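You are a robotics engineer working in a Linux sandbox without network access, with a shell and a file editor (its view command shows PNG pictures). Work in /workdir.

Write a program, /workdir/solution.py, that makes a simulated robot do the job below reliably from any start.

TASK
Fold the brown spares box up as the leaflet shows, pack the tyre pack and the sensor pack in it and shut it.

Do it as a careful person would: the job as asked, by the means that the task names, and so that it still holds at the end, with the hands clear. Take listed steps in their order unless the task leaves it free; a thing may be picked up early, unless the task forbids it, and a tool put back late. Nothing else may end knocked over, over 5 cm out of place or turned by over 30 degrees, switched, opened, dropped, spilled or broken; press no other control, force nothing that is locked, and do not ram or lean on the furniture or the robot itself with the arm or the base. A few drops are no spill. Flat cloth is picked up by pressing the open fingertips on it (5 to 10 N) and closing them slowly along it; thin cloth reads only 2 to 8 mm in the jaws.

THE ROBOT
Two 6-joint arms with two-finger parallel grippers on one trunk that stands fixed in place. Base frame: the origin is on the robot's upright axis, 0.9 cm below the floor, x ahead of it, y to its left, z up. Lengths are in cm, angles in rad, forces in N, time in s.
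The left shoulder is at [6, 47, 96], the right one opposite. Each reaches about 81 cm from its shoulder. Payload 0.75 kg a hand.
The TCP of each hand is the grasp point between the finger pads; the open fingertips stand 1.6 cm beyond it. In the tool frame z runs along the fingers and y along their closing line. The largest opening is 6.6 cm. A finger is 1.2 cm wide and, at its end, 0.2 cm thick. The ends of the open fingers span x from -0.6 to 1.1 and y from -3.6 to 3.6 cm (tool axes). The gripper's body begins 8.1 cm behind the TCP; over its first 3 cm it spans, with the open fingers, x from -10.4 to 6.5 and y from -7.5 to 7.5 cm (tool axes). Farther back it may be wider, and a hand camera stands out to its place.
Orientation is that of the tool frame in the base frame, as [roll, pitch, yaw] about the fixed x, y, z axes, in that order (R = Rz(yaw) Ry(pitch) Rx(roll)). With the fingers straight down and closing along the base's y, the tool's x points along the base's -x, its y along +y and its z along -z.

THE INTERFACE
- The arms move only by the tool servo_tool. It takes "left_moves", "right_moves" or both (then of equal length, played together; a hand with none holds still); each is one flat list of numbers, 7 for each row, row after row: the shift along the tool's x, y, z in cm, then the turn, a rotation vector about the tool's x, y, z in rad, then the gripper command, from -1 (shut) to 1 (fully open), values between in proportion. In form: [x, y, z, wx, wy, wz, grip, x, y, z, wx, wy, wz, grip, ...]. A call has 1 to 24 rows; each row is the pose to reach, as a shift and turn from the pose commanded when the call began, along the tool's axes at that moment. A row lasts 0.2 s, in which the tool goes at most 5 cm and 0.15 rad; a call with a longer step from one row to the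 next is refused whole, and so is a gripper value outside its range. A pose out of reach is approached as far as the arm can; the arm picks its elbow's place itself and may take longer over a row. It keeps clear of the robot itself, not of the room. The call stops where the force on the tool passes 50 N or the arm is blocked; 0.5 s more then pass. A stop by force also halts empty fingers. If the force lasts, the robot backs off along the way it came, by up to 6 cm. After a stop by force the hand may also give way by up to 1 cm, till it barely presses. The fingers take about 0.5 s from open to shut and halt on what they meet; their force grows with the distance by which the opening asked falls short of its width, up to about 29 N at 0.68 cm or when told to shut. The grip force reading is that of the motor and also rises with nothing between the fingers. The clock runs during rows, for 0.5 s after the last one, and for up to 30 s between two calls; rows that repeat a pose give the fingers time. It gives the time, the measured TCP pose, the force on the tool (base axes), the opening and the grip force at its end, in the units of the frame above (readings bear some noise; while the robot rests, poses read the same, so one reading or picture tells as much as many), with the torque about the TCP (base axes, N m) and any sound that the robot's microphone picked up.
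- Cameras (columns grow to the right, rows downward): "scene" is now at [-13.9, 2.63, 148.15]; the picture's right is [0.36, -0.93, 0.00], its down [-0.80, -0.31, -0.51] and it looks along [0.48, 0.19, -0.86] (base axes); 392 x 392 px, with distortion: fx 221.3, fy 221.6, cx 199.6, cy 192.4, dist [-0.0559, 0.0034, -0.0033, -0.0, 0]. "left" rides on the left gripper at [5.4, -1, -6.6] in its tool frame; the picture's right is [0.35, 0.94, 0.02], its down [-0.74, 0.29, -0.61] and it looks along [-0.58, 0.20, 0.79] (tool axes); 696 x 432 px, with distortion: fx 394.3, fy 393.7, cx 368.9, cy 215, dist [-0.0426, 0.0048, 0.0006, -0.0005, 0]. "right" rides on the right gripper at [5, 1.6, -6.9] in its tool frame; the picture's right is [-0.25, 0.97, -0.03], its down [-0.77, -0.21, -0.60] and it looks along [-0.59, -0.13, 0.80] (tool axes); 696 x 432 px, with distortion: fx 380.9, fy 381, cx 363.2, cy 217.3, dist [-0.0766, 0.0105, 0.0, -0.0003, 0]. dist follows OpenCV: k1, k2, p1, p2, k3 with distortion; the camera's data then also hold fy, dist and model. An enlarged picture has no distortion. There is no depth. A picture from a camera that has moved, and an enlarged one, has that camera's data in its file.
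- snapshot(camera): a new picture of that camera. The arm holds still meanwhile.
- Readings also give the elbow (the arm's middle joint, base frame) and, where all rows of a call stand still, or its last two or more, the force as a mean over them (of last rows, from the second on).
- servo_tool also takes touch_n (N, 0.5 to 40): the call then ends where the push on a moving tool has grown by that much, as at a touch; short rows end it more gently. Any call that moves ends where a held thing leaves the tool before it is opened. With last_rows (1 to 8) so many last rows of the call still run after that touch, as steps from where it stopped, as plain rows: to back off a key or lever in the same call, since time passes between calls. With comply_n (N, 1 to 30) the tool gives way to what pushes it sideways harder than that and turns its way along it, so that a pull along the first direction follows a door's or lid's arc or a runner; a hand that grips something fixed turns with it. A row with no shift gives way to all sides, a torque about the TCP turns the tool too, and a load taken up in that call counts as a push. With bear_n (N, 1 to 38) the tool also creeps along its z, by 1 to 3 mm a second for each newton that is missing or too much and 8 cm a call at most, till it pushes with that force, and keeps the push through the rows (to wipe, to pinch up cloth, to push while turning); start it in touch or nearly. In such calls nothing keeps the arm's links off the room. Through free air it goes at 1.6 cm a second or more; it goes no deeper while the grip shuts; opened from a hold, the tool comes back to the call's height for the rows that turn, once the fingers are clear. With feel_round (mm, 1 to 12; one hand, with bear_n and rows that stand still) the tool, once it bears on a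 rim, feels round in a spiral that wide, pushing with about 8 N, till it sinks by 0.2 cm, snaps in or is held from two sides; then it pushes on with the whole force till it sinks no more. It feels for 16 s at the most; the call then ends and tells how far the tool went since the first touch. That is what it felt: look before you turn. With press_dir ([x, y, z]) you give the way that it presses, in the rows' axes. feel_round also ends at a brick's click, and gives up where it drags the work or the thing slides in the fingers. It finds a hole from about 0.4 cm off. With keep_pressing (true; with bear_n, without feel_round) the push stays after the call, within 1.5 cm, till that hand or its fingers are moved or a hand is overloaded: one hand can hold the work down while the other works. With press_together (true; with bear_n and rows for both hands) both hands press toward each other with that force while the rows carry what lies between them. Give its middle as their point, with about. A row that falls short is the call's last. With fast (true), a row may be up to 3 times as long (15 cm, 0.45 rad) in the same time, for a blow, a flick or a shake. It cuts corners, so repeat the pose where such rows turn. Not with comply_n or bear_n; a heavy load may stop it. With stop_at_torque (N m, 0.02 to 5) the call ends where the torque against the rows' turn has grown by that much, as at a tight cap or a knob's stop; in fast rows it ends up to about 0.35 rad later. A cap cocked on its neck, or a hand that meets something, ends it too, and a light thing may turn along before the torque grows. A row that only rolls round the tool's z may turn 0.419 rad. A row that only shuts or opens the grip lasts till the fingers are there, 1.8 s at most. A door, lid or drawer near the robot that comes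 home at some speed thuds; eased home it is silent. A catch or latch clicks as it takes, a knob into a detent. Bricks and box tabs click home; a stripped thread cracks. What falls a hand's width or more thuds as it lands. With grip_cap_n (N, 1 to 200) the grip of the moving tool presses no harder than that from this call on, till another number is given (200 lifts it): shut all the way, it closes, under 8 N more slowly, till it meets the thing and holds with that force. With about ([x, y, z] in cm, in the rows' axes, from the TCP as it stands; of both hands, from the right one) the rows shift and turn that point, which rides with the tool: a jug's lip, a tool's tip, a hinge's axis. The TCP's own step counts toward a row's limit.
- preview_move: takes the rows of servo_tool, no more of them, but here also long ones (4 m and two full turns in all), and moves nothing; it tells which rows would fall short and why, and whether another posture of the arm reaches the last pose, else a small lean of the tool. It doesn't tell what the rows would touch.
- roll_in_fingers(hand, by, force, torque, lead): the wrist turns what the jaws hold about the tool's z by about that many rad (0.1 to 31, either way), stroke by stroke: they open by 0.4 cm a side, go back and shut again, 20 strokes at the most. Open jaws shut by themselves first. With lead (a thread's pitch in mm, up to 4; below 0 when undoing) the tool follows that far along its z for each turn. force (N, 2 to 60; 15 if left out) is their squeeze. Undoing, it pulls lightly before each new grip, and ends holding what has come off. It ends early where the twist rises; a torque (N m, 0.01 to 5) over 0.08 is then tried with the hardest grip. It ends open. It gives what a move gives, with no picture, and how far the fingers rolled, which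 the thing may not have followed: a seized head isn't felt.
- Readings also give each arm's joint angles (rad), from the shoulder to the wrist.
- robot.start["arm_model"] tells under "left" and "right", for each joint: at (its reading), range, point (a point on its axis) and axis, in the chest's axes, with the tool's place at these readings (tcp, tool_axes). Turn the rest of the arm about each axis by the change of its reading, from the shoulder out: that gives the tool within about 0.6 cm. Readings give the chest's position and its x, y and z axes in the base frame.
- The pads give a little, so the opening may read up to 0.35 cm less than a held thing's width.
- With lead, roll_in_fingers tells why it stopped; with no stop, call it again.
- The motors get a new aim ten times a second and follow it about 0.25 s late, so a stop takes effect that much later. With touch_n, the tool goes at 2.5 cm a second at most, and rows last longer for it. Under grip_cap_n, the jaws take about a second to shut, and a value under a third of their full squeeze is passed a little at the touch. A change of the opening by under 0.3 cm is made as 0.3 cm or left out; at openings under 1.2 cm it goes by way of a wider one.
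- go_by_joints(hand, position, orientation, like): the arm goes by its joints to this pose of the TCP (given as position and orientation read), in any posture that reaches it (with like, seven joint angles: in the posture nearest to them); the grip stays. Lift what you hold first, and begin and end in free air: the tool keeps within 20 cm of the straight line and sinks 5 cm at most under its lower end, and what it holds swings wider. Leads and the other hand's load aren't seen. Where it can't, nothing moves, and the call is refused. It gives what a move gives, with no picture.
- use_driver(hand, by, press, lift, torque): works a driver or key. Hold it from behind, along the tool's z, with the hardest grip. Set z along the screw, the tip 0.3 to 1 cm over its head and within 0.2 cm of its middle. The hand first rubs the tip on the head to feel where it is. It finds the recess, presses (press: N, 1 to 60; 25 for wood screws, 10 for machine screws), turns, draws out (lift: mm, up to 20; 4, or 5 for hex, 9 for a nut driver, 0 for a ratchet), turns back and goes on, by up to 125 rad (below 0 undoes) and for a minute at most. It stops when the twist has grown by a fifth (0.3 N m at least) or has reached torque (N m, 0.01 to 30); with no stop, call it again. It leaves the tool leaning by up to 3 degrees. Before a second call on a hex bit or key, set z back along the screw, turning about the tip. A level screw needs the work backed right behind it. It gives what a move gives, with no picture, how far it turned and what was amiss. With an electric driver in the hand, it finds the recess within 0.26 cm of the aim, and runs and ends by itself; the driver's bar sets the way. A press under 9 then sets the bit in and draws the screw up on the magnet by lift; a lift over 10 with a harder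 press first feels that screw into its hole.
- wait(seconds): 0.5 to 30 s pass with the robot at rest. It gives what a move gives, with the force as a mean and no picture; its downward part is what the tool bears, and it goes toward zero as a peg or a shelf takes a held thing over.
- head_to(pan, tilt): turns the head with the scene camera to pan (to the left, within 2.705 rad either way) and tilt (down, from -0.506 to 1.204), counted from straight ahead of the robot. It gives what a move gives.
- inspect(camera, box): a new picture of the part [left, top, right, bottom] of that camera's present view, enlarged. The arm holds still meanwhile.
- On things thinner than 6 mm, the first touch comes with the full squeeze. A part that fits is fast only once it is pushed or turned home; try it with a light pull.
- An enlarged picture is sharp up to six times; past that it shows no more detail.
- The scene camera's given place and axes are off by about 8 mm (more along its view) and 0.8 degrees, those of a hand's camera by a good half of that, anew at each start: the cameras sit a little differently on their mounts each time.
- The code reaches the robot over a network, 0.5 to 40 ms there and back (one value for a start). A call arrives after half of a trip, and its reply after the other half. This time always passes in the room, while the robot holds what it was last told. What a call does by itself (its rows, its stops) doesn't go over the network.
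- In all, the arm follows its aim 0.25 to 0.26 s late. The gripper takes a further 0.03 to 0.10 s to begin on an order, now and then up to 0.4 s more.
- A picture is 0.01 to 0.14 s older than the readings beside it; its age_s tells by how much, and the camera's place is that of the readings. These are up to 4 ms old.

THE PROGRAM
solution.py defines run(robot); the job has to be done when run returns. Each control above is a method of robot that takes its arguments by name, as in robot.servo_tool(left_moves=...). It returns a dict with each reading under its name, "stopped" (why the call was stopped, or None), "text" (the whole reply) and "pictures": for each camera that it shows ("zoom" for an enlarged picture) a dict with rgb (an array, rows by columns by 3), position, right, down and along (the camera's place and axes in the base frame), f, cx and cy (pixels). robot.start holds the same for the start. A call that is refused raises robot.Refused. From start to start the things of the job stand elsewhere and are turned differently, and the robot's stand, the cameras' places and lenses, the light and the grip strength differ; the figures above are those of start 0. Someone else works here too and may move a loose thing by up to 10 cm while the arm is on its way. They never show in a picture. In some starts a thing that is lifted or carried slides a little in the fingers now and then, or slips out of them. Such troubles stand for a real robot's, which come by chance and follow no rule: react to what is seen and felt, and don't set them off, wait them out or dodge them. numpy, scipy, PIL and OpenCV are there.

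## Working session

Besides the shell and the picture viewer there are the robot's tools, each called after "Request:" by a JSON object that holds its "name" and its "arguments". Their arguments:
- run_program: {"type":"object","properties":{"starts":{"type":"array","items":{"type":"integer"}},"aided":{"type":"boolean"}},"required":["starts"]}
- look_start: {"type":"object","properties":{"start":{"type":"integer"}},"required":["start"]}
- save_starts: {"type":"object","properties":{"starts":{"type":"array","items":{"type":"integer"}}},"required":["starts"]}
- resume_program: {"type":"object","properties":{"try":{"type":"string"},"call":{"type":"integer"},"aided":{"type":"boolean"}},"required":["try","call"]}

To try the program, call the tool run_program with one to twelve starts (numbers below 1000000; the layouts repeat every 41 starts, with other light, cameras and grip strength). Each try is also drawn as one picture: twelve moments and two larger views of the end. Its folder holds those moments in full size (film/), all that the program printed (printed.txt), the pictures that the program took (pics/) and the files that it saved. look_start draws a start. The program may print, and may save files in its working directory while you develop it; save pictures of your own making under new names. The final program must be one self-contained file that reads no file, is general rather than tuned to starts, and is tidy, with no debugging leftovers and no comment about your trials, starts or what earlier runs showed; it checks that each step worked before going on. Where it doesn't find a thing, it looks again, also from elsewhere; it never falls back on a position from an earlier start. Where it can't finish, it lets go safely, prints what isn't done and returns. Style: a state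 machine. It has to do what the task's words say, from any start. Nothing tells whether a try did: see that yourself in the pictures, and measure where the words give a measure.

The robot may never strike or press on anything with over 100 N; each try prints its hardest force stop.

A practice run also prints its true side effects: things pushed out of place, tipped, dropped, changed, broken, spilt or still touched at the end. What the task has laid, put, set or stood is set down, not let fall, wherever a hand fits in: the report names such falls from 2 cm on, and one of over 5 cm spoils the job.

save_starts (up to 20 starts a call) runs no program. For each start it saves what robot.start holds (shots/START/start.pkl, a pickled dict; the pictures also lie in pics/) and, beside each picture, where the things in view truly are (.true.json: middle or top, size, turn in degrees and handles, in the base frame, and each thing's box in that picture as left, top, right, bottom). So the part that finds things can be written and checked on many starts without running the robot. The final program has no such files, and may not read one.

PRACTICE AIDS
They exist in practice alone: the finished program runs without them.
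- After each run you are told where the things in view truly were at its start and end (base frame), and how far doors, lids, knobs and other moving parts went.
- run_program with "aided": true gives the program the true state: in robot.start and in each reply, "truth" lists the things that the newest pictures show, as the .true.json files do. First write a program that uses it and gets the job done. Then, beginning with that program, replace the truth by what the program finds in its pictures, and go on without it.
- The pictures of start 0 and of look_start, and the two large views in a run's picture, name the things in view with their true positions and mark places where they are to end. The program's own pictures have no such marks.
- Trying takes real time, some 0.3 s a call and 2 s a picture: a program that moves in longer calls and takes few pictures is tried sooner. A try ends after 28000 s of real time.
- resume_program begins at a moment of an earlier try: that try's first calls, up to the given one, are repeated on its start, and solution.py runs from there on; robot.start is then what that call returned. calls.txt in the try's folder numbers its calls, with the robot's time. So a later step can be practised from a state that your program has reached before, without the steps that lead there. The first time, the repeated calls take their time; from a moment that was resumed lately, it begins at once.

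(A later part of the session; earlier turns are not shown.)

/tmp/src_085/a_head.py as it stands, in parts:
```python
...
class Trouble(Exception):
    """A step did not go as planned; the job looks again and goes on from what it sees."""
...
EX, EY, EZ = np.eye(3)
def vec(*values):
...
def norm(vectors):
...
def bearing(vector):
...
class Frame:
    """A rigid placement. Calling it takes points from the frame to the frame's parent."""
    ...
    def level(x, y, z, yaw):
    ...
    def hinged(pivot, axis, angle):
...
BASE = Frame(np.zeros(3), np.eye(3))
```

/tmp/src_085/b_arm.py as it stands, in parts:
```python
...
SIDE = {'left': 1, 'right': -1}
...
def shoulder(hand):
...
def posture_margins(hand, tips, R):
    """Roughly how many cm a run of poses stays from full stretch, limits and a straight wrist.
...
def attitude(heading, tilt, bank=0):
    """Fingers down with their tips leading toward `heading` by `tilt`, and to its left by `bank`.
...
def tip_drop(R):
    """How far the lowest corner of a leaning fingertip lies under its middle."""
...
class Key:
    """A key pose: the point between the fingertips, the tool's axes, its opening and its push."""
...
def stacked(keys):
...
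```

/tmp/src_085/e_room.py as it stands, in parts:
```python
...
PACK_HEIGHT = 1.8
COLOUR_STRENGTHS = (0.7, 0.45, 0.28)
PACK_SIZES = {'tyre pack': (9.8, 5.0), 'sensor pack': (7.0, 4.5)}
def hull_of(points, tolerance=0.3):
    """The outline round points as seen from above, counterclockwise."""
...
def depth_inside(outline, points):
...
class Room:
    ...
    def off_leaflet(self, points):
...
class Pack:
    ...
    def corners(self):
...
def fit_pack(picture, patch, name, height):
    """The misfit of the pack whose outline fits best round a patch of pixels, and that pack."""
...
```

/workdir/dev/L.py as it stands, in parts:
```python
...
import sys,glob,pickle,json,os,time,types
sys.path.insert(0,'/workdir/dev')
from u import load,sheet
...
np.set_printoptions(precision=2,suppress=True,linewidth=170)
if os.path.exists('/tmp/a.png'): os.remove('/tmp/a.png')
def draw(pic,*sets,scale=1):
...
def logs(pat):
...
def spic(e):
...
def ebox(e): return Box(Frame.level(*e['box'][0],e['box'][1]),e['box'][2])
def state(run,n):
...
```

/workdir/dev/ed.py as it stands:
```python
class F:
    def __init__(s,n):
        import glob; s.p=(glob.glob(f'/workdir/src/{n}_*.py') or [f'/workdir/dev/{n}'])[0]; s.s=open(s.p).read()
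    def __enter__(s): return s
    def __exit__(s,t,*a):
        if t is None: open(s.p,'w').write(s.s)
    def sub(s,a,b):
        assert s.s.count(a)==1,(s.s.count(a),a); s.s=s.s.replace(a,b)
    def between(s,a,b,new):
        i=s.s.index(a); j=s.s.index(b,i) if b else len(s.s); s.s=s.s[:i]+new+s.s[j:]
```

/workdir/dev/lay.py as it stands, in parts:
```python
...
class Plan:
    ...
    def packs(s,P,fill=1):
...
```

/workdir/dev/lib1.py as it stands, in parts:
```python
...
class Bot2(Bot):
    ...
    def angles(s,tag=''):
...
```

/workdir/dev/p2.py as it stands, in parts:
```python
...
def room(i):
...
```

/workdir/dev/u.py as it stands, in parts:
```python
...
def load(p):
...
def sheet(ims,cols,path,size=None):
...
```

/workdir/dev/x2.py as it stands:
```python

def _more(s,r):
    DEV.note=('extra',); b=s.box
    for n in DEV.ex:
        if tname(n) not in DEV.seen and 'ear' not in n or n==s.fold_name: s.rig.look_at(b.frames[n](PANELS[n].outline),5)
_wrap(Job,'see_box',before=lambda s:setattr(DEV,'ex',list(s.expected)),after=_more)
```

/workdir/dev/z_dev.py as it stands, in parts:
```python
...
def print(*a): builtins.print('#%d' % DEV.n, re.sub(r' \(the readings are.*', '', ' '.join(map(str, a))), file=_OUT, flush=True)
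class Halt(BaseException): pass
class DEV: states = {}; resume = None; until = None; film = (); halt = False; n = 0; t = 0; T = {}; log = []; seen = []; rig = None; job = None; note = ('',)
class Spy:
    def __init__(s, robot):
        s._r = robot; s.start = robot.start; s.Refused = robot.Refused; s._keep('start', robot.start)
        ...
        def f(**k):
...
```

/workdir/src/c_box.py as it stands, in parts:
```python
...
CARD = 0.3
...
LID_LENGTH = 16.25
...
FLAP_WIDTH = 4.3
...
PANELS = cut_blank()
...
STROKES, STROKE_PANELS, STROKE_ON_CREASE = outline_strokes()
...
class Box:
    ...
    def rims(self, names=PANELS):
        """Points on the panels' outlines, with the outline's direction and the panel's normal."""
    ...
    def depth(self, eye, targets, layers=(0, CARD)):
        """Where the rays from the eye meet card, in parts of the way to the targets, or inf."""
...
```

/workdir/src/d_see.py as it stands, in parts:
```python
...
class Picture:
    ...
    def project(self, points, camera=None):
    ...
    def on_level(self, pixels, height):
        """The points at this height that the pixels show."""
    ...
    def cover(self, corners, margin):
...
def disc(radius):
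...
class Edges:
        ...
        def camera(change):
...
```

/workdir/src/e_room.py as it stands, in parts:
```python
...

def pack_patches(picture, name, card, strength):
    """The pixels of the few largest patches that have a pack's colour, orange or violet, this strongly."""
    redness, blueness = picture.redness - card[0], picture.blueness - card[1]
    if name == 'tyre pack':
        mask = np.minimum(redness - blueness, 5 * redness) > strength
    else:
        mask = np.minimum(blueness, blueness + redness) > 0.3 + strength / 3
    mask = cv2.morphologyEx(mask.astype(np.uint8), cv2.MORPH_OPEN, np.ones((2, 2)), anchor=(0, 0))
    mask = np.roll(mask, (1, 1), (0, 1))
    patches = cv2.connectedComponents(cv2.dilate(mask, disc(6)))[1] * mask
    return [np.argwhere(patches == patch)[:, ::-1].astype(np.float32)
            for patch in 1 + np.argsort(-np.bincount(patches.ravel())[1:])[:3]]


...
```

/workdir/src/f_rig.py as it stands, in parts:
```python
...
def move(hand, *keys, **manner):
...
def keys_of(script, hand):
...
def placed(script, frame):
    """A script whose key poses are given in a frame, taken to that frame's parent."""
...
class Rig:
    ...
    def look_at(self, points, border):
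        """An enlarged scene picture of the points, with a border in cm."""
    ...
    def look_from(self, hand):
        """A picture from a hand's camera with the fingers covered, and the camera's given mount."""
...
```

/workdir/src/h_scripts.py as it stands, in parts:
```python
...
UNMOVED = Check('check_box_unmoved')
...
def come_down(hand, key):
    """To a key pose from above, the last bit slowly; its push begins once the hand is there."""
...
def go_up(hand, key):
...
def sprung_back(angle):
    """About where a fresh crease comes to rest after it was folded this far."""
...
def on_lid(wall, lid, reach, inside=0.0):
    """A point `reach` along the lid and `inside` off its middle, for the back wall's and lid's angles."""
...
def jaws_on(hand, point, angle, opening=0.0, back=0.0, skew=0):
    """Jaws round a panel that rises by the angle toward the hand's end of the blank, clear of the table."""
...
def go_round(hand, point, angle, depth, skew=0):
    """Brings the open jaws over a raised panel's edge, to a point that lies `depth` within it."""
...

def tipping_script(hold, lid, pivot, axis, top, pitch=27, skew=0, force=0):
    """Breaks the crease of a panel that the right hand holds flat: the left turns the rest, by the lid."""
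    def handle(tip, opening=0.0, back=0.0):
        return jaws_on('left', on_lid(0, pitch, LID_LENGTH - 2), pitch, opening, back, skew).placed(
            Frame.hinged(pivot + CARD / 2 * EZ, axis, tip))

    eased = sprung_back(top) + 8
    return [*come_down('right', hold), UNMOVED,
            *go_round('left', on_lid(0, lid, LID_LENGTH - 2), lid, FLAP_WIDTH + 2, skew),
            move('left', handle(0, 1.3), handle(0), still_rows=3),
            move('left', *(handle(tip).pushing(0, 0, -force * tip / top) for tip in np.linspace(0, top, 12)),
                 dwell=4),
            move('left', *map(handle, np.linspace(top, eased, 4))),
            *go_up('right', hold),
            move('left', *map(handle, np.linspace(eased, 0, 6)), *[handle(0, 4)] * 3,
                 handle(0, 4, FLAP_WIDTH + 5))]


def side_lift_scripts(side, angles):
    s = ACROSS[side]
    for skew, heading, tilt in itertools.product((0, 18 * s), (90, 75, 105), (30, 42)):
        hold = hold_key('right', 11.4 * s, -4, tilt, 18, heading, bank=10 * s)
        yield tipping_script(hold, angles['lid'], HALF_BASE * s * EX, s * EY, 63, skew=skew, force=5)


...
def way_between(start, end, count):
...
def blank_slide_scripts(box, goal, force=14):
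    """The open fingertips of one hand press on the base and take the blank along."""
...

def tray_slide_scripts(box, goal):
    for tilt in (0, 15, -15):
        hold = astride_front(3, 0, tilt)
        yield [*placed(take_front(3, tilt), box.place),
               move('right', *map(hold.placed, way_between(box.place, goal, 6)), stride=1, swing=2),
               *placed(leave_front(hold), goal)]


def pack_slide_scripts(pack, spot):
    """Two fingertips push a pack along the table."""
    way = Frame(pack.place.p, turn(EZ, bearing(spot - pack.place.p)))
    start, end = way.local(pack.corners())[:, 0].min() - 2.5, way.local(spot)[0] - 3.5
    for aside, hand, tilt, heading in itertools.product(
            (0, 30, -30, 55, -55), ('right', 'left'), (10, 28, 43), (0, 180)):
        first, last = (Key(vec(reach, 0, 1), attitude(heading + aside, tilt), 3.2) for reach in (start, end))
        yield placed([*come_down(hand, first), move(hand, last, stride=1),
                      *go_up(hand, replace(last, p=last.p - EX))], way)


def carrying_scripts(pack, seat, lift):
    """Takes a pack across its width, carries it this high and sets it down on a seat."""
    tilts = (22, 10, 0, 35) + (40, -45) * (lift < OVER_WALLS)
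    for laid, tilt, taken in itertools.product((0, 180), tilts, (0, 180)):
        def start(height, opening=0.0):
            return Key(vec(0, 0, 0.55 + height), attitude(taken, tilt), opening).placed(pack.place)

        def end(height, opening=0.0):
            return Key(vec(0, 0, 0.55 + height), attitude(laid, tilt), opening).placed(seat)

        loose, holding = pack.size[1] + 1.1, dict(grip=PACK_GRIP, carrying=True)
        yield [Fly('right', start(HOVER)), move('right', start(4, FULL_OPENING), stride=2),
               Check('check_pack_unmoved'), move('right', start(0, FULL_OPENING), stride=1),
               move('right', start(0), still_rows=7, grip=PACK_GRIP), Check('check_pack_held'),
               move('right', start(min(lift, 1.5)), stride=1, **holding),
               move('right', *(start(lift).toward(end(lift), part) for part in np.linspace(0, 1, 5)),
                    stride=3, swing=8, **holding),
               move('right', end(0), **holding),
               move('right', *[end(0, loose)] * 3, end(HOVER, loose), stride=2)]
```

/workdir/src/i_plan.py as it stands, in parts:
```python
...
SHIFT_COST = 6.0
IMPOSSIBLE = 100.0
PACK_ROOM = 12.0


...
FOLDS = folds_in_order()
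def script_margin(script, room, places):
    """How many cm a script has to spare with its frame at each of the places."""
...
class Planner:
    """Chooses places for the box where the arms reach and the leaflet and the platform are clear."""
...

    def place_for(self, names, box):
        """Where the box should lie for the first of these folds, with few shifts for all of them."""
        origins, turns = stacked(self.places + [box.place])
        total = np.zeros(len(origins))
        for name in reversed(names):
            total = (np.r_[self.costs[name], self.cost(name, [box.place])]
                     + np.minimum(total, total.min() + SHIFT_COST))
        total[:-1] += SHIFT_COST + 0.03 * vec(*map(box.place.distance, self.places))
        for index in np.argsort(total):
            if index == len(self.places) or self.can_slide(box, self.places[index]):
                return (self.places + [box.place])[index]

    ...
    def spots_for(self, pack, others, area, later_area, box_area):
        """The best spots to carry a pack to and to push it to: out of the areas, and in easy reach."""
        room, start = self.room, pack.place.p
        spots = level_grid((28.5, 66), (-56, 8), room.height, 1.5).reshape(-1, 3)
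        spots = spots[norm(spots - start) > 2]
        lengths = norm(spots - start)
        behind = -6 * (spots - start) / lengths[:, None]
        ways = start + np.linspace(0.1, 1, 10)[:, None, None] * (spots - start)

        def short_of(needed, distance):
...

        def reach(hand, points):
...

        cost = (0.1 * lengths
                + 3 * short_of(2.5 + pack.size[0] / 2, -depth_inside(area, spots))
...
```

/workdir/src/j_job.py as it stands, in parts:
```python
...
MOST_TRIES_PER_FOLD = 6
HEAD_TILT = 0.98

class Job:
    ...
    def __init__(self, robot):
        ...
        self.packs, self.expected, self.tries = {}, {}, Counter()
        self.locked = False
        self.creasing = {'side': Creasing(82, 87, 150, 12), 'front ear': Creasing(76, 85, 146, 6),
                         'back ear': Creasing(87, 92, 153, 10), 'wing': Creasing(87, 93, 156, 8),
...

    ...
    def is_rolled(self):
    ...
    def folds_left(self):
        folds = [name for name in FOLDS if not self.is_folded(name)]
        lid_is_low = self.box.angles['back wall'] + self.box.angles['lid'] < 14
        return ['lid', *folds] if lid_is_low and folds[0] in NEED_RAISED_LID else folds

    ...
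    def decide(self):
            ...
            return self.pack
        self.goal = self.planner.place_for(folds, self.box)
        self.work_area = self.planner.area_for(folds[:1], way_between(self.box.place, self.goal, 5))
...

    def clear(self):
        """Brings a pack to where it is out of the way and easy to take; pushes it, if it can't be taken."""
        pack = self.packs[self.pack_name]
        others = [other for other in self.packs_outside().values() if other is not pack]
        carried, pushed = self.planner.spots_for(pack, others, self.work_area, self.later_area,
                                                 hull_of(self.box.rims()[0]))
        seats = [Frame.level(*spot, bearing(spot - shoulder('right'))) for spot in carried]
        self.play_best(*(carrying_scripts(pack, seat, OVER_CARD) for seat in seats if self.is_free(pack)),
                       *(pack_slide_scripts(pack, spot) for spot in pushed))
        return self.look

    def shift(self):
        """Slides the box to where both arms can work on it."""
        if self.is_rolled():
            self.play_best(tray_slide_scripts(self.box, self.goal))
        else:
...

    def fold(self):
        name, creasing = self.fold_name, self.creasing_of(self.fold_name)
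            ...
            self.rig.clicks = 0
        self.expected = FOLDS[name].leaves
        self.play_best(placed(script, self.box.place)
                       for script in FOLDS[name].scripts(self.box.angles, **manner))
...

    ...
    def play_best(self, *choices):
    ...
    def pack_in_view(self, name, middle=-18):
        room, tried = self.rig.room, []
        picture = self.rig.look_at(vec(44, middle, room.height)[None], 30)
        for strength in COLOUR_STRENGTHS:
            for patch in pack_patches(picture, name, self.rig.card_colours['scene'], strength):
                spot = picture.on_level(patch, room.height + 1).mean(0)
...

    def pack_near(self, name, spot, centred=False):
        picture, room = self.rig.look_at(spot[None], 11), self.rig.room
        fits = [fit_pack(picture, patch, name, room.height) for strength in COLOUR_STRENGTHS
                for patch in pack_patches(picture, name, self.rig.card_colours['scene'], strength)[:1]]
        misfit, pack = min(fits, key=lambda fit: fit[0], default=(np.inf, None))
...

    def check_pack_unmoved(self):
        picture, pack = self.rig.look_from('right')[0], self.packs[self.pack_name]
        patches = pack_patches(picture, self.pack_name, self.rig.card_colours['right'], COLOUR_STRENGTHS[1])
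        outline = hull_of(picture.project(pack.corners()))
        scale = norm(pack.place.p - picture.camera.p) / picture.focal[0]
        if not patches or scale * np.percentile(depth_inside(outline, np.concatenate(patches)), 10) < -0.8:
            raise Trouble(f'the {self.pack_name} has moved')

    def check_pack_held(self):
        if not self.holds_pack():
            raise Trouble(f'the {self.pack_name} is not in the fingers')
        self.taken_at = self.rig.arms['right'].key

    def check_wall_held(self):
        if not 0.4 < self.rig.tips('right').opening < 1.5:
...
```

```bash
cd /workdir && cp -r src /tmp/src_104 && cat > /tmp/e.py <<'E'
import sys; sys.path.insert(0,'/workdir/dev')
from ed import F
with F('h') as f:
    f.between("def tipping_script(","def side_lift_scripts(",'''def on_lid_end(pitch, skew, opening=0.0, back=0.0):
    return jaws_on('left', on_lid(0, pitch, LID_LENGTH - 2), pitch, opening, back, skew)


def take_lid(lid, pitch, skew):
    return [*go_round('left', on_lid(0, lid, LID_LENGTH - 2), lid, FLAP_WIDTH + 2, skew),
            move('left', on_lid_end(pitch, skew, 1.3), on_lid_end(pitch, skew), still_rows=3)]


def leave_lid(pitch, skew):
    return [move('left', *[on_lid_end(pitch, skew, 4)] * 3, on_lid_end(pitch, skew, 4, FLAP_WIDTH + 5))]


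def tipping_script(hold, lid, pivot, axis, top, pitch=27, skew=0, force=0):
    """Breaks the crease of a panel that the right hand holds flat: the left turns the rest, by the lid."""
    def tipped(angle):
        return on_lid_end(pitch, skew).placed(Frame.hinged(pivot + CARD / 2 * EZ, axis, angle))

    eased = sprung_back(top) + 8
    return [*come_down('right', hold), UNMOVED, *take_lid(lid, pitch, skew),
            move('left', *(tipped(part * top).pushing(0, 0, -part * force) for part in np.linspace(0, 1, 12)),
                 dwell=4),
            move('left', *map(tipped, np.linspace(top, eased, 4))), *go_up('right', hold),
            move('left', *map(tipped, np.linspace(eased, 0, 6)), still_rows=0), *leave_lid(pitch, skew)]


''')
    f.sub("def tray_slide_scripts(",'''def lid_slide_scripts(box, goal):
    """The left jaws take the raised lid by its faces and lead the blank."""
    for pitch, skew in itertools.product((32, 24), (0, 18, -18)):
        hold = on_lid_end(pitch, skew)
        yield [UNMOVED, *placed(take_lid(box.angles['lid'], pitch, skew), box.place),
               move('left', *map(hold.placed, way_between(box.place, goal, 6)), stride=0.8, swing=1.5),
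               *placed(leave_lid(pitch, skew), goal)]


def tray_slide_scripts(''')
    f.sub("def carrying_scripts(",'''def pack_drag_scripts(pack, spot, force=6):
    """Fingertips press on a pack that is too far off to reach round, and draw it along."""
    for tilt, hand in itertools.product((35, 47), SIDE):
        heading = bearing(pack.place.p - shoulder(hand))
        R = attitude(0, tilt)
        press = Key(vec(-1, 0, PACK_HEIGHT + tip_drop(R)), R, 2, -force * EZ)
        first, last = (press.placed(Frame.level(*place, heading)) for place in (pack.place.p, spot))
        yield [*placed(come_down(hand, press), Frame.level(*pack.place.p, heading)),
               move(hand, first, last, stride=0.6), *placed(go_up(hand, press), Frame.level(*spot, heading))]


def carrying_scripts(''')
with F('i') as f:
    f.sub('''    def place_for(self, names, box):
        """Where the box should lie for the first of these folds, with few shifts for all of them."""''',
'''    def place_for(self, names, box, shifts_in_a_row):
        """Where the box should lie for the first of these folds, with few shifts for all of them."""''')
    f.sub("total[:-1] += SHIFT_COST + 0.03 *","total[:-1] += SHIFT_COST + shifts_in_a_row ** 2 / 2 + 0.03 *")
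    f.between("        cost = (0.1 * lengths",None,'''        hindrance = (3 * short_of(2.5 + pack.size[0] / 2, -depth_inside(area, spots))
                     + 0.6 * short_of(3 + pack.size[0] / 2, -depth_inside(later_area, spots)))
        cost = (0.1 * lengths + 5 * short_of(5, depth_inside(room.table, spots))
                + 5 * short_of(min(8, room.off_leaflet(start)), room.off_leaflet(ways).min(0))
                + 0.5 * short_of(4, -depth_inside(box_area, ways).max(0)))
        carrying = hindrance + 0.3 * short_of(reach('right', spots), 48) + 2 * short_of(reach('right', spots), 63)
        stretch = np.min([np.maximum(reach(hand, start + behind), reach(hand, spots + behind))
                          for hand in SIDE], 0)
        sliding = (np.minimum(hindrance, 4) + 3 * short_of(reach('right', spots), EASY_REACH)
                   + 3 * short_of(7, -depth_inside(box_area, spots)) + 5 * short_of(5, lengths)
                   + 5 * short_of(7, depth_inside(room.table, spots)))
        pushing = 10 * short_of(stretch, 70) + 10 * short_of(4, room.off_leaflet(start + behind))
        for other in others:
            cost += (2 * short_of(10, norm(spots - other.place.p))
                     + 0.7 * short_of(8, norm(ways - other.place.p).min(0)))
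            pushing += 5 * short_of(3, -depth_inside(hull_of(other.corners()), start + behind))
        pushed = np.argsort(cost + sliding + pushing)[:120:4]
        worthwhile = (cost + sliding + pushing)[pushed] < (cost + sliding).min() + 30
        return (spots[np.argsort(cost + carrying)[:15:3]], spots[pushed[worthwhile]],
                spots[np.argsort(cost + sliding)[:15:3]])

''')
    f.sub('"""The best spots to carry a pack to and to push it to: out of the areas, and in easy reach."""',
          '"""The best spots to carry a pack to, out of the areas, and to push or drag it to, in easy reach."""')
    f.sub("PACK_ROOM = 12.0","PACK_ROOM = 12.0\nEASY_REACH = 56.0")
with F('j') as f:
    f.sub('''        carried, pushed = self.planner.spots_for(pack, others, self.work_area, self.later_area,
                                                 hull_of(self.box.rims()[0]))''','''        carried, pushed, dragged = self.planner.spots_for(pack, others, self.work_area, self.later_area,
                                                          hull_of(self.box.rims()[0]))''')
    f.sub('''                       *(pack_slide_scripts(pack, spot) for spot in pushed))''','''                       *(pack_push_scripts(pack, spot) for spot in pushed),
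                       *(pack_drag_scripts(pack, spot) for spot in dragged))''')
    f.sub("pushes it, if it can't","slides it, if it can't")
    f.sub("self.planner.place_for(folds, self.box)","self.planner.place_for(folds, self.box, self.shifts_in_a_row)")
    f.sub("        self.locked = False\n","        self.locked, self.shifts_in_a_row, self.doubted_place = False, 0, BASE\n")
    f.between("        if self.is_rolled():\n            self.play_best(tray","    def fold(",'''        box, goals = self.box, way_between(self.goal, self.box.place, 4)[:-1]
        self.shifts_in_a_row += 1
        if self.is_rolled():
            self.play_best(tray_slide_scripts(box, self.goal))
        else:
            self.play_best(*(lid_slide_scripts(box, goal) for goal in goals if box.angles['lid'] >= RAISED_LID),
                           *(blank_slide_scripts(box, goal) for goal in goals))
        return self.look

''')
    f.sub("self.box.angles['lid'] < 14\n","self.box.angles['lid'] < RAISED_LID\n")
    f.sub("HEAD_TILT = 0.98","RAISED_LID = 14\nHEAD_TILT = 0.98")
    f.sub("        self.expected = FOLDS[name].leaves\n","        self.expected, self.shifts_in_a_row = FOLDS[name].leaves, 0\n")
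    f.sub('''        picture, room = self.rig.look_at(spot[None], 11), self.rig.room
''','''        picture, room = self.rig.look_at(spot[None], 11), self.rig.room
        cover_raised_card(picture, self.box)
''')
    f.sub('''        picture = self.rig.look_at(vec(44, middle, room.height)[None], 30)
''','''        picture = self.rig.look_at(vec(44, middle, room.height)[None], 30)
        cover_raised_card(picture, self.box)
''')
    f.between("    def check_pack_unmoved","    def check_pack_held",'''    def check_pack_unmoved(self):
        """By the hand's camera; a place that the head's camera has confirmed since a doubt is trusted."""
        picture, pack = self.rig.look_from('right')[0], self.packs[self.pack_name]
        outline = hull_of(picture.project(pack.corners()))
        scale = norm(pack.place.p - picture.camera.p) / picture.focal[0]
        depths = [scale * depth_inside(outline, patch) for patch in
                  pack_patches(picture, self.pack_name, self.rig.card_colours['right'], COLOUR_STRENGTHS[1])]
        depths = [depth for depth in depths if depth.max() > 0]
        agrees = depths and np.percentile(np.concatenate(depths), 10) > -0.8
        if not agrees and norm(pack.place.p - self.doubted_place.p) > 0.5:
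            self.doubted_place = pack.place
            raise Trouble(f'the {self.pack_name} has moved')

''')
with F('h') as f: f.sub('def pack_slide_scripts','def pack_push_scripts')
with F('e') as f:
    f.sub("def pack_patches(",'''def cover_raised_card(picture, box):
    """Marks in a picture those parts of the box that stand higher than a pack."""
    for name in PANELS:
        points = box.frames[name](STROKES[STROKE_PANELS == list(PANELS).index(name), 0])
        points = points[points[:, 2] > box.place.p[2] + CARD + PACK_HEIGHT]
        if len(points):
            picture.cover(points, int(0.5 * picture.focal[0] / norm(box.place.p - picture.camera.p)) + 1)


def pack_patches(''')
    f.sub("cv2.morphologyEx(mask.astype(np.uint8), cv2.MORPH_OPEN, np.ones((2, 2)), anchor=(0, 0))",
      "cv2.morphologyEx(np.uint8(mask & (cv2.erode(picture.covered, disc(2)) == 0)), cv2.MORPH_OPEN,\n                            np.ones((2, 2)), anchor=(0, 0))")
E
python3 /tmp/e.py && cat > /tmp/v.py <<'E'
import sys; sys.path.insert(0,'/workdir/dev')
from L import *
# all see_packs zooms of batch 104: old vs covered fit
for name,Lg in logs('104_'):
    st=pickle.load(open(f'/tmp/data/{name}.st','rb')); room,_,_,d=state(name,max(st))
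    cc=d['colours']['scene'] if 'colours' in d else print(d.keys())
    errs={}
    for e in Lg:
        if e['note'][0]!='see_packs' or e['cam']!='zoom' or e['n']%3 and e['n']<max(st)-70: continue
        pic=spic(e)
        if pic.focal[0]<2000: continue
        cover_raised_card(pic,ebox(e))
        c=pic.on_level(vec(*pic.rgb.shape[:2])[None]/2,room.height)[0]
        for pn in PACK_SIZES:
            t=[v for k,v in e['T'].items() if pn in k]
            if not t or norm(vec(*t[0]['centre'][:2])-c[:2])>4: continue
            fits=[fit_pack(pic,p,pn,room.height) for s in COLOUR_STRENGTHS for p in pack_patches(pic,pn,cc,s)[:1]]
            m,p=min(fits,key=lambda f:f[0],default=(99,None))
            er=np.r_[p.place.p[:2]-t[0]['centre'][:2],(p.place.yaw-t[0]['yaw']+90)%180-90,m,e['n']] if p else vec(9,9,9,99,e['n'])
            errs.setdefault(pn,[]).append(er)
    for pn,E in errs.items():
        E=np.array(E); med=np.median(E,0); bad=E[(abs(E-med)[:,:4]>(.6,.6,4,1.5)).any(1)]
        print(name,pn[:4],len(E),med[:4],bad[:3].round(1).tolist(),len(bad))
E
python3 /tmp/v.py
```

```text
dict_keys(['arms', 'se2', 'cc', 'pan', 'room', 'box', 'clicks', 'locked', 'packs', 'tries', 'off', 'T', 'creasing'])
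dict_keys(['arms', 'se2', 'cc', 'pan', 'room', 'box', 'clicks', 'locked', 'packs', 'tries', 'off', 'T', 'creasing'])
dict_keys(['arms', 'se2', 'cc', 'pan', 'room', 'box', 'clicks', 'locked', 'packs', 'tries', 'off', 'T', 'creasing'])
dict_keys(['arms', 'se2', 'cc', 'pan', 'room', 'box', 'clicks', 'locked', 'packs', 'tries', 'off', 'T', 'creasing'])
dict_keys(['arms', 'se2', 'cc', 'pan', 'room', 'box', 'clicks', 'locked', 'packs', 'tries', 'off', 'T', 'creasing'])
dict_keys(['arms', 'se2', 'cc', 'pan', 'room', 'box', 'clicks', 'locked', 'packs', 'tries', 'off', 'T', 'creasing'])
dict_keys(['arms', 'se2', 'cc', 'pan', 'room', 'box', 'clicks', 'locked', 'packs', 'tries', 'off', 'T', 'creasing'])
dict_keys(['arms', 'se2', 'cc', 'pan', 'room', 'box', 'clicks', 'locked', 'packs', 'tries', 'off', 'T', 'creasing'])
dict_keys(['arms', 'se2', 'cc', 'pan', 'room', 'box', 'clicks', 'locked', 'packs', 'tries', 'off', 'T', 'creasing'])
dict_keys(['arms', 'se2', 'cc', 'pan', 'room', 'box', 'clicks', 'locked', 'packs', 'tries', 'off', 'T', 'creasing'])
dict_keys(['arms', 'se2', 'cc', 'pan', 'room', 'box', 'clicks', 'locked', 'packs', 'tries', 'off', 'T', 'creasing'])
dict_keys(['arms', 'se2', 'cc', 'pan', 'room', 'box', 'clicks', 'locked', 'packs', 'tries', 'off', 'T', 'creasing'])
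```

```bash
cd /workdir && sed -i "s/cc=d\['colours'\].*/cc=d['cc']['scene']/; s/pic.focal\[0\]<2000/pic.focal[0]\/pic.rgb.shape[0]<2.5/; s/p.place.yaw/bearing(p.place.R[:,0])/" /tmp/v.py && time python3 /tmp/v.py
```

```text
104_start0 sens 21 [0.31 0.36 0.87 0.03] [] 0
104_start0 tyre 16 [0.52 0.29 0.75 0.02] [] 0
104_start1 sens 15 [0.65 0.54 0.48 0.02] [] 0
104_start1 tyre 12 [0.71 0.62 0.32 0.02] [] 0
104_start10 sens 14 [-0.11  0.06 -0.37  0.04] [] 0
104_start10 tyre 11 [-0.17  0.16  0.38  0.05] [] 0
104_start12 sens 14 [-0.2  -0.15 -0.15  0.03] [] 0
104_start12 tyre 11 [-0.2  -0.09  0.29  0.06] [] 0
104_start13 tyre 11 [-0.37 -0.3  -0.77  0.02] [] 0
104_start13 sens 13 [-0.42 -0.14 -0.76  0.04] [] 0
104_start14 tyre 13 [-0.3  -0.24  0.38  0.01] [] 0
104_start14 sens 13 [-0.3  -0.18  0.12  0.04] [] 0
104_start15 tyre 13 [-0.33  0.2   0.29  0.03] [] 0
104_start15 sens 9 [-0.37  0.11  0.38  0.01] [] 0
104_start16 tyre 10 [0.62 0.43 0.09 0.09] [] 0
104_start16 sens 11 [0.62 0.59 0.17 0.01] [] 0
104_start18 sens 16 [-0.48  0.2  -0.51  0.03] [] 0
104_start18 tyre 17 [-0.47  0.24  0.25  0.02] [] 0
104_start2 tyre 13 [-0.62 -0.27  0.35  0.08] [] 0
104_start2 sens 14 [-0.58 -0.28 -0.5   0.04] [] 0
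104_start5 sens 13 [-0.62 -0.08  0.08  0.13] [] 0
104_start5 tyre 15 [-0.65 -0.03 -0.26  0.02] [] 0
104_start9 sens 15 [-0.69  0.15 -0.34  0.02] [] 0
104_start9 tyre 10 [-0.79  0.26 -0.41  0.04] [] 0
real	0m33.198s
user	0m33.065s
sys	0m0.539s
```

```bash
cd /workdir && cat dev/z_dev.py | head -120; dev/rs 104_start0 563 "DEV.film=['clear']" x2.py
```

```text
# ======== development wrapper ========
import builtins, pickle, time, traceback
np.set_printoptions(precision=2, suppress=True, linewidth=170)
_OUT = open('out.txt', 'w')
def print(*a): builtins.print('#%d' % DEV.n, re.sub(r' \(the readings are.*', '', ' '.join(map(str, a))), file=_OUT, flush=True)
class Halt(BaseException): pass
class DEV: states = {}; resume = None; until = None; film = (); halt = False; n = 0; t = 0; T = {}; log = []; seen = []; rig = None; job = None; note = ('',)
class Spy:
    def __init__(s, robot):
        s._r = robot; s.start = robot.start; s.Refused = robot.Refused; s._keep('start', robot.start)
    def _keep(s, name, r):
        DEV.t = r.get('t', DEV.t)
        for t in r.get('truth', []): DEV.T[t['name']] = t
        DEV.seen = [t['name'] for t in r.get('truth', [])]
        x = [l for l in r['text'].split('\n') if l and not l.startswith(('t:', 'left_', 'right_', 'chest', 'head', 'truth', 'left joints', 'right joints'))]
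        x = [l for l in x if 'held thing' not in l and not l.startswith(('stops so far', 'stopped in'))]
        if x and not r['pictures']: print('  MSG', str(x)[:200])
        if r['pictures'] and name != 'start':
            pics = {}
            for c, p in r['pictures'].items():
                pics[c] = dict(p); pics[c]['rgb'] = cv2.imencode('.png', np.asarray(p['rgb'], np.uint8))[1]
            rig = DEV.rig; job = DEV.job
            DEV.log.append(dict(n=DEV.n, pics=pics, T=dict(DEV.T), seen=DEV.seen, note=DEV.note,
                readings={k: v for k, v in rig.readings.items() if k not in ('pictures', 'truth', 'arm_model')},
                se2=(rig.scene_error.p, rig.scene_error.R), cc=dict(rig.card_colours), cal={h: (a.zero_errors, a.camera_error) for h, a in rig.arms.items()},
                box=job and job.box and (job.box.place.p, job.box.place.yaw, dict(job.box.angles))))
    def __getattr__(s, name):
        def f(**k):
            DEV.n += 1
            try: r = getattr(s._r, name)(**k)
            except s.Refused:
                if 'like' in k: print('refused', k['hand'], DEV.rig.arms[k['hand']].read_joints, np.delete(k['like'], 2))
                raise
            s._keep(name, r); return r
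        return f
_init = Rig.__init__
def _i(s, robot): DEV.rig = s; _init(s, robot)
Rig.__init__ = _i
def true_place():
    t = DEV.T['brown spares box']; c = vec(*t['centre'][:2]); a = []
    for n, (u, v) in (('lid flap', (0, 30.2)), ('left lid wing', (-8.2, 22.08)), ('right lid wing', (8.2, 22.08)), ('lid', (0, 13.95))):
        x = DEV.T.get('brown spares box ' + n)
        if x and x['name'] in DEV.seen and abs(x['pivot'][2] - t['centre'][2]) < .3: a.append((bearing(vec(*x['pivot'][:2]) - c) - bearing((u, v)), v * v))
    yaw = np.average([x[0] for x in a], weights=[x[1] for x in a]) if a else t['yaw']
    return Frame.level(*c, (t['centre'][2] + sum(t['foot_top_z'])) / 3 - .15, float(np.clip(yaw, t['yaw'] - .5, t['yaw'] + .5)))
SHORT = {'near side': 'nS', 'far side': 'fS', 'near back ear': 'nB', 'far back ear': 'fB', 'near front ear': 'nF', 'far front ear': 'fF', 'front wall': 'FW', 'wall top': 'WT', 'inner wall': 'IW', 'near wing': 'nW', 'far wing': 'fW', 'flap': 'FL', 'back wall': 'BW', 'lid': 'LID'}
def tname(n): return 'brown spares box ' + n.replace('near', 'left').replace('far', 'right').replace('wing', 'lid wing').replace('flap', 'lid flap')
def true_angles(): return {n: DEV.T[tname(n)]['now'] for n in SHORT if tname(n) in DEV.T}
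_run = globals().get('run')
def run(robot):
    t0 = time.time()
    try: (globals().get('main') or _run)(Spy(robot))
    except Halt: pass
    except Exception: print(traceback.format_exc(limit=-4)[-900:])
    print('sim %.0f real %.0f cpu %.0f' % (DEV.t, time.time() - t0, time.process_time()))
    pickle.dump(DEV.log, open('log.pkl', 'wb')); pickle.dump(DEV.states, open('states.pkl', 'wb'))

def _wrap(cls, name, before=None, after=None):
    f = getattr(cls, name)
    def g(s, *a, **k):
        if before: before(s)
        r = f(s, *a, **k)
        if after: after(s, r)
        return r
    g.__name__ = name; setattr(cls, name, g)
DEV.last = {}; DEV.off = None; DEV.place = None
def _cal(s, r):
    if s.planner and DEV.T:
        DEV.off = s.box.place @ true_place().inverse(); print('cal', true_place().change_to(s.box.place)[[0, 1, 2, 5]])
    if s.planner: print('leaflet', s.rig.room.leaflet.p[:2].round(), round(s.rig.room.leaflet.yaw))
def _dec(s, r):
    T = true_angles() if DEV.T else {}; o = []
    for n, k in SHORT.items():
        a = s.box.angles[n]; t = T.get(n, a); l = DEV.last.get(n, (0, 0))
        if abs(a - l[0]) > 4 or abs(t - l[1]) > 4: DEV.last[n] = (a, t); o.append('%s=%.0f' % (k, a) + ('(%.0f)' % t if abs(a - t) > 3.5 else ''))
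    p = s.box.place
    if DEV.place is None or p.distance(DEV.place) > .5: o.append('at %.1f %.1f %.0f' % (*p.p[:2], p.yaw))
    DEV.place = p
    if DEV.off:
        e = (DEV.off @ true_place()).change_to(p)[[0, 1, 5]]
        if abs(e[:2]).max() > .35 or abs(e[2]) > 1: o.append('ERR%s' % e)
    nm = r and r.__name__
    print(*o, '>', {'fold': s.fold_name, 'shift': s.goal and 'shift %.0f %.0f %.0f' % (*s.goal.p[:2], s.goal.yaw)}.get(nm) or '%s %s' % (nm, s.pack_name in s.packs and (s.pack_name[0] + str(s.packs[s.pack_name].place.p[:2].round()))))
_wrap(Job, '__init__', after=lambda s, r: setattr(DEV, 'job', s))
_wrap(Job, 'calibrate', after=_cal); _wrap(Job, 'decide', after=_dec)
for _n in ('survey', 'calibrate', 'see_box', 'see_packs', 'check_box_unmoved', 'check_pack_unmoved'):
    _wrap(Job, _n, before=lambda s, n=_n: setattr(DEV, 'note', (n, s.fold_name, s.pack_name, dict(s.expected))))


def _f(f): return f and (f.p, f.R)
def save_state(s):
    r = s.rig
    DEV.states[DEV.n] = pickle.dumps(dict(arms={h: (a.zero_errors, a.camera_error) for h, a in r.arms.items()}, se2=_f(r.scene_error), cc=r.card_colours, pan=s.pan,
        room=(r.room.height, r.room.table, _f(r.room.leaflet)), box=(_f(s.box.place), s.box.angles), clicks=r.clicks, locked=s.locked,
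        packs={n: (_f(p.place), p.size) for n, p in s.packs.items()}, tries=dict(s.tries), off=_f(DEV.off), T=DEV.T,
        creasing={n: vars(c) for n, c in s.creasing.items()}))
def load_state(s):
    d = pickle.loads(DEV.resume); r = s.rig; DEV.resume = None
    for h, a in r.arms.items(): a.zero_errors, a.camera_error = d['arms'][h]
    s.pan = d.get('pan', .15); r.card_colours = d.get('cc', dict(scene=(.31, -.35), left=(.25, -.35), right=(.1, -.35))); r.room = Room(*d['room'][:2], Frame(*d['room'][2])); s.box = Box(Frame(*d['box'][0]), d['box'][1])
    r.clicks = d['clicks']; s.locked = d['locked']; s.packs = {n: Pack(Frame(*f), z) for n, (f, z) in d['packs'].items()}
    DEV.off = d['off'] and Frame(*d['off']); DEV.T = {**d['T'], **DEV.T}
    c = r.look_around().camera; r.scene_error = Frame(*d['se2']) if 'se2' in d else c.inverse() @ Frame(*d['se']) @ c; r.overview.camera @= r.scene_error
    s.planner = Planner(r.room); s.calibrated_at = s.box.place
    return s.look
_survey = Job.survey
def survey(s): return load_state(s) if DEV.resume else _survey(s)
Job.survey = survey
def _until(s, r):
    if DEV.until and DEV.until(s): raise Halt
_wrap(Job, 'decide', before=save_state, after=_until)
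def shot(s, tag='', box=None):
    DEV.note = ('film', tag); j = DEV.job
    s.look_at(j.box.place(np.array(DEV.view or [[-12, -17, 0], [12, 14, 7]], float)), 0)
    T = true_angles(); o = []
    for n, k in SHORT.items():
        if n in T and abs(T[n] - DEV.shown.get(n, j.box.angles[n])) > 1.5: DEV.shown[n] = T[n]; o.append('%s=%.0f' % (k, T[n]))
    if DEV.off:
        e = j.box.place.change_to(DEV.off @ true_place())[[0, 1, 5]]
/workdir/runs/104_start0
```

Request:
{"name": "resume_program", "arguments": {"try": "104_start0", "call": 563, "aided": true}}

```text
start 0: the program ran to its end; ended at 1205 s after 118 calls; force stops 0; side effects: none; picture: runs/105_start0/film.png
truly, at the start (base frame, cm): brown spares box middle [38.1, 27.9, 75.1], turned 22.0 degrees; tyre pack middle [37.5, -6.9, 75.9], turned -103.0 degrees; brown spares box inside top [38.0, 28.0, 75.2], turned 22.0 degrees; sensor pack middle [55.8, 6.5, 75.9], turned 43.0 degrees; brown spares box right back ear middle [44.4, 42.5, 75.1], turned to 0.0 degrees (shut 90.0, open 0.0); brown spares box right side middle [48.6, 32.1, 75.1], turned to -0.0 degrees (shut 90.0, open 0.0); brown spares box back wall middle [33.8, 38.4, 75.1], turned to -0.0 degrees (shut 90.0, open 0.0); brown spares box right lid wing middle [39.2, 52.5, 75.1], turned to 0.0 degrees (shut 90.0, open 0.0); brown spares box lid middle [29.8, 48.4, 75.1], turned to 0.0 degrees (shut 90.0, open 0.0); brown spares box right front ear middle [52.7, 21.6, 75.1], turned to -0.0 degrees (shut 90.0, open 0.0); brown spares box left back ear middle [23.4, 34.1, 75.1], turned to 0.0 degrees (shut 90.0, open 0.0); brown spares box front wall middle [42.3, 17.3, 75.1], turned to -0.0 degrees (shut 90.0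, open 0.0); brown spares box left side middle [27.6, 23.6, 75.1], turned to 0.0 degrees (shut 90.0, open 0.0); brown spares box wall top middle [43.4, 14.6, 75.1], turned to -0.0 degrees (shut 90.0, open 0.0); brown spares box left lid wing middle [20.2, 44.9, 75.1], turned to 0.0 degrees (shut 90.0, open 0.0); brown spares box lid flap middle [26.0, 58.0, 75.1], turned to 0.0 degrees (shut 90.0, open 0.0)
truly, at the end (base frame, cm): brown spares box middle [39.5, -7.7, 75.1], turned -7.0 degrees; tyre pack middle [36.9, -7.3, 76.2], turned -97.0 degrees; brown spares box inside top [39.5, -7.6, 75.2], turned -7.0 degrees; sensor pack middle [62.5, -2.1, 75.9], turned 51.0 degrees; brown spares box wall top middle [38.5, -16.0, 80.4], turned to 82.6 degrees (shut 90.0, open 0.0); brown spares box front wall middle [38.4, -16.4, 77.7], turned to 89.5 degrees (shut 90.0, open 0.0); brown spares box inner wall middle [38.5, -15.6, 77.9], turned to 96.6 degrees (shut 90.0, open 0.0); brown spares box right front ear middle [44.2, -16.7, 77.8], turned to 89.6 degrees (shut 90.0, open 0.0); brown spares box lid flap middle [41.2, 6.2, 96.3], turned to 57.7 degrees (shut 90.0, open 0.0)
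truly, parts that move: brown spares box right back ear turns from 90 (shut) to 0 (open) degrees: 0 at the start, -21.4 to 152.7 on the way, 90.6 at the end; brown spares box right side turns from 90 (shut) to 0 (open) degrees: -0 at the start, -0 to 143.9 on the way, 89 at the end; brown spares box back wall turns from 90 (shut) to 0 (open) degrees: -0 at the start, -3 to 90.4 on the way, 44.7 at the end; brown spares box right lid wing turns from 90 (shut) to 0 (open) degrees: 0 at the start, 0 to 165.5 on the way, 98.4 at the end; brown spares box lid turns from 90 (shut) to 0 (open) degrees: 0 at the start, 0 to 70.5 on the way, 34 at the end; brown spares box right front ear turns from 90 (shut) to 0 (open) degrees: -0 at the start, -21.4 to 140.6 on the way, 89.6 at the end; brown spares box left back ear turns from 90 (shut) to 0 (open) degrees: 0 at the start, -26.6 to 152.7 on the way, 90 at the end; brown spares box front wall turns from 90 (shut) to 0 (open) degrees: -0 at the start, -0 to 91.3 on the way, 89.5 at the end
```

```bash
cd /workdir && dev/o 1 8; cat > /tmp/v.py <<'E'
import sys; sys.path.insert(0,'/workdir/dev')
from L import *
room,box,packs,d=state('104_start0',563)
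pl=Planner(room); pack=packs['sensor pack']; a=hull_of(box.rims()[0])
print(room.leaflet.p,room.leaflet.yaw,room.off_leaflet(pack.place.p),pack.place.p)
c,p,dr=pl.spots_for(pack,[],a,a,a); print(c,p[:3],dr)
for s in pack_drag_scripts(pack,dr[0]):
    print(script_margin(s,room,[BASE]))
    for h in SIDE:
        K=keys_of(s,h)
        if K: print(h,[ (float(posture_margins(h,*stacked([k])).max().round(1))) for k in K])
E
python3 /tmp/v.py
```

```text
== 105_start0
#567 nS=89 fS=91 nB=91 fB=97(91) nF=87 fF=85(90) FW=91 WT=78(83) IW=98 nW=94 fW=100 FL=60 BW=45 LID=34 at 41.7 -6.9 2 > pack s[63. -2.]
#570     fS=89 fB=91 nF=90 fF=90 FW=90 WT=83 IW=97 fW=98 FL=58 r d[-0.1  0.4  0.6] F[-10  -9   4]
#572     r d[-0.3  0.3  0. ] F[2 0 8]
#574     moved[-1.6 -0.4 -7.2] r d[ 2.6  7.8 -1.6] F[ 9  6 -9]
#576     r d[-0.7 -0.3 -1.2] F[10  5 -7]
#583 at 40.0 -7.4 -5 > pack s[63. -2.]
#586     fS=89 nB=90 fB=91 nF=90 fF=90 WT=83 IW=97 FL=58 r d[-0.2  0.3  0.4] F[-12 -13   4]
#588     r d[-0.3  0.2  0.1] F[-5 -4 10]
[67.4  20.8  74.84] 8.0 6.840766968104032 [62.81 -1.74 74.84]
[[ 48.   -26.    74.84]
 [ 51.   -24.5   74.84]
 [ 48.   -24.5   74.84]
 [ 46.5  -24.5   74.84]
 [ 48.   -23.    74.84]] [] [[ 55.5  -23.    74.84]
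 [ 51.   -23.    74.84]
 [ 48.   -24.5   74.84]
 [ 46.5  -23.    74.84]
 [ 45.   -23.    74.84]]
[-13.24]
left [-3.1, -5.8, -6.3, -6.3, -6.3, -13.0, -13.0, -13.2]
[-1.42]
right [0.3, -0.8, -1.4, -1.4, -1.4, 1.7, 1.7, 4.1]
[-9.79]
left [1.7, -0.1, -0.8, -0.8, -0.8, -9.8, -9.8, -9.8]
[1.91]
right [3.9, 2.6, 1.9, 1.9, 1.9, 3.2, 3.2, 1.9]
```

```bash
cd /workdir && grep -n "HAND_HULL =" -A8 src/*.py; sed -n 9,40p runs/105_start0/out.txt | cut -c1-140; ls runs/105_start0/film; python3 - <<'E'
import sys; sys.path.insert(0,'/workdir/dev')
from L import *
ims=[]
for name,Lg in logs('105'):
    for e in [e for e in Lg if e['note'][0]=='film'][:8]:
        im=e['pic']['rgb'].copy(); cv2.putText(im,str(e['n']),(3,30),0,1,(255,255,0),2); ims.append(im)
sheet(ims,4,'/tmp/a.png',300)
E
```

```text
src/b_arm.py:17:HAND_HULL = np.array([[6.5, 0, -8.3], [-10.4, 2.2, -9.7], [-10.4, -2.2, -9.7], [-11, 0, -14],
src/b_arm.py-18-                      *itertools.product((-2, 2), (-7.5, 7.5), (-9.7,)),
src/b_arm.py-19-                      *itertools.product((-3, 3), (-3.5, 3.5), (-21.6,))])
src/b_arm.py-20-
src/b_arm.py-21-
src/b_arm.py-22-def shoulder(hand):
src/b_arm.py-23-    return vec(6, 47 * SIDE[hand], 96)
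src/b_arm.py-24-
src/b_arm.py-25-
#590     moved[-0.2 -0.1 -1.2] r d[ 1.3  6.9 -1.6] F[ 8  8 -7]
#592     r d[-0.6 -0.5 -1.2] F[ 8  6 -6]
#597 fB=102(91) at 39.8 -7.5 -6 > pack s[63. -2.]
#600     fS=89 nB=90 fB=91 nF=90 fF=90 WT=83 IW=97 fW=98 FL=58 r d[-0.3  0.5  0.5] F[-12 -12   4]
#602     r d[-0.5  0.3  0. ] F[-2  1  9]
#604     r d[ 1.4  6.8 -1.5] F[ 8  6 -8]
#606     r d[-0.6 -0.5 -1.4] F[ 9  5 -7]
#611 > pack s[63. -2.]
#614     fS=89 nB=90 fB=91 nF=90 fF=90 WT=83 IW=97 fW=98 FL=58 r d[-0.4  0.3  0.4] F[-12 -13   5]
#616     r d[-0.5  0.3 -0. ] F[-9 -7 12]
#618     r d[ 1.3  6.9 -1.5] F[ 9  8 -7]
#620     r d[-0.6 -0.5 -1.4] F[ 9  6 -7]
#625 > pack s[63. -2.]
#628     fS=89 nB=90 fB=91 fF=90 WT=83 IW=97 fW=98 FL=58 r d[-0.3  0.4  0.2] F[-14 -13   6]
#630     r d[-0.4  0.2 -0.1] F[0 1 8]
#632     r d[ 1.1  6.8 -1.6] F[ 7  8 -8]
#634     r d[-0.7 -0.4 -1.3] F[10  6 -7]
#639 > pack s[63. -2.]
#642     fS=89 nB=90 fB=91 fF=90 WT=83 IW=97 fW=98 r d[-0.2  0.3  0.4] F[-12 -12   4]
#644     r d[-0.2  0.1  0. ] F[6 6 8]
#646     r d[ 1.3  6.8 -1.5] F[ 8  8 -8]
#648     r d[-0.6 -0.4 -1.3] F[ 8  6 -7]
#653 > pack s[63. -2.]
#656     fS=89 nB=90 fB=91 fF=90 WT=83 fW=98 r d[-0.3  0.3  0.2] F[-13 -13   5]
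#658     r d[-0.5  0.4  0.1] F[-9 -7 11]
#660     r d[ 1.3  6.8 -1.7] F[ 8  8 -7]
#662     r d[-0.6 -0.5 -1.3] F[ 9  6 -7]
#667 > pack s[63. -2.]
#670     fS=89 nB=90 fB=91 fF=90 WT=83 fW=98 r d[-0.3  0.4  0.3] F[-13 -14   4]
#672     r d[-0.3  0.2 -0. ] F[-6 -6 11]
#674     r d[ 1.3  6.8 -1.6] F[ 8  7 -8]
#676     r d[-0.7 -0.4 -1.2] F[ 8  6 -7]
00_0s.png
01_36s.png
02_89s.png
03_129s.png
04_189s.png
05_300s.png
06_420s.png
07_656s.png
08_769s.png
09_906s.png
10_1062s.png
11_1205s.png
```

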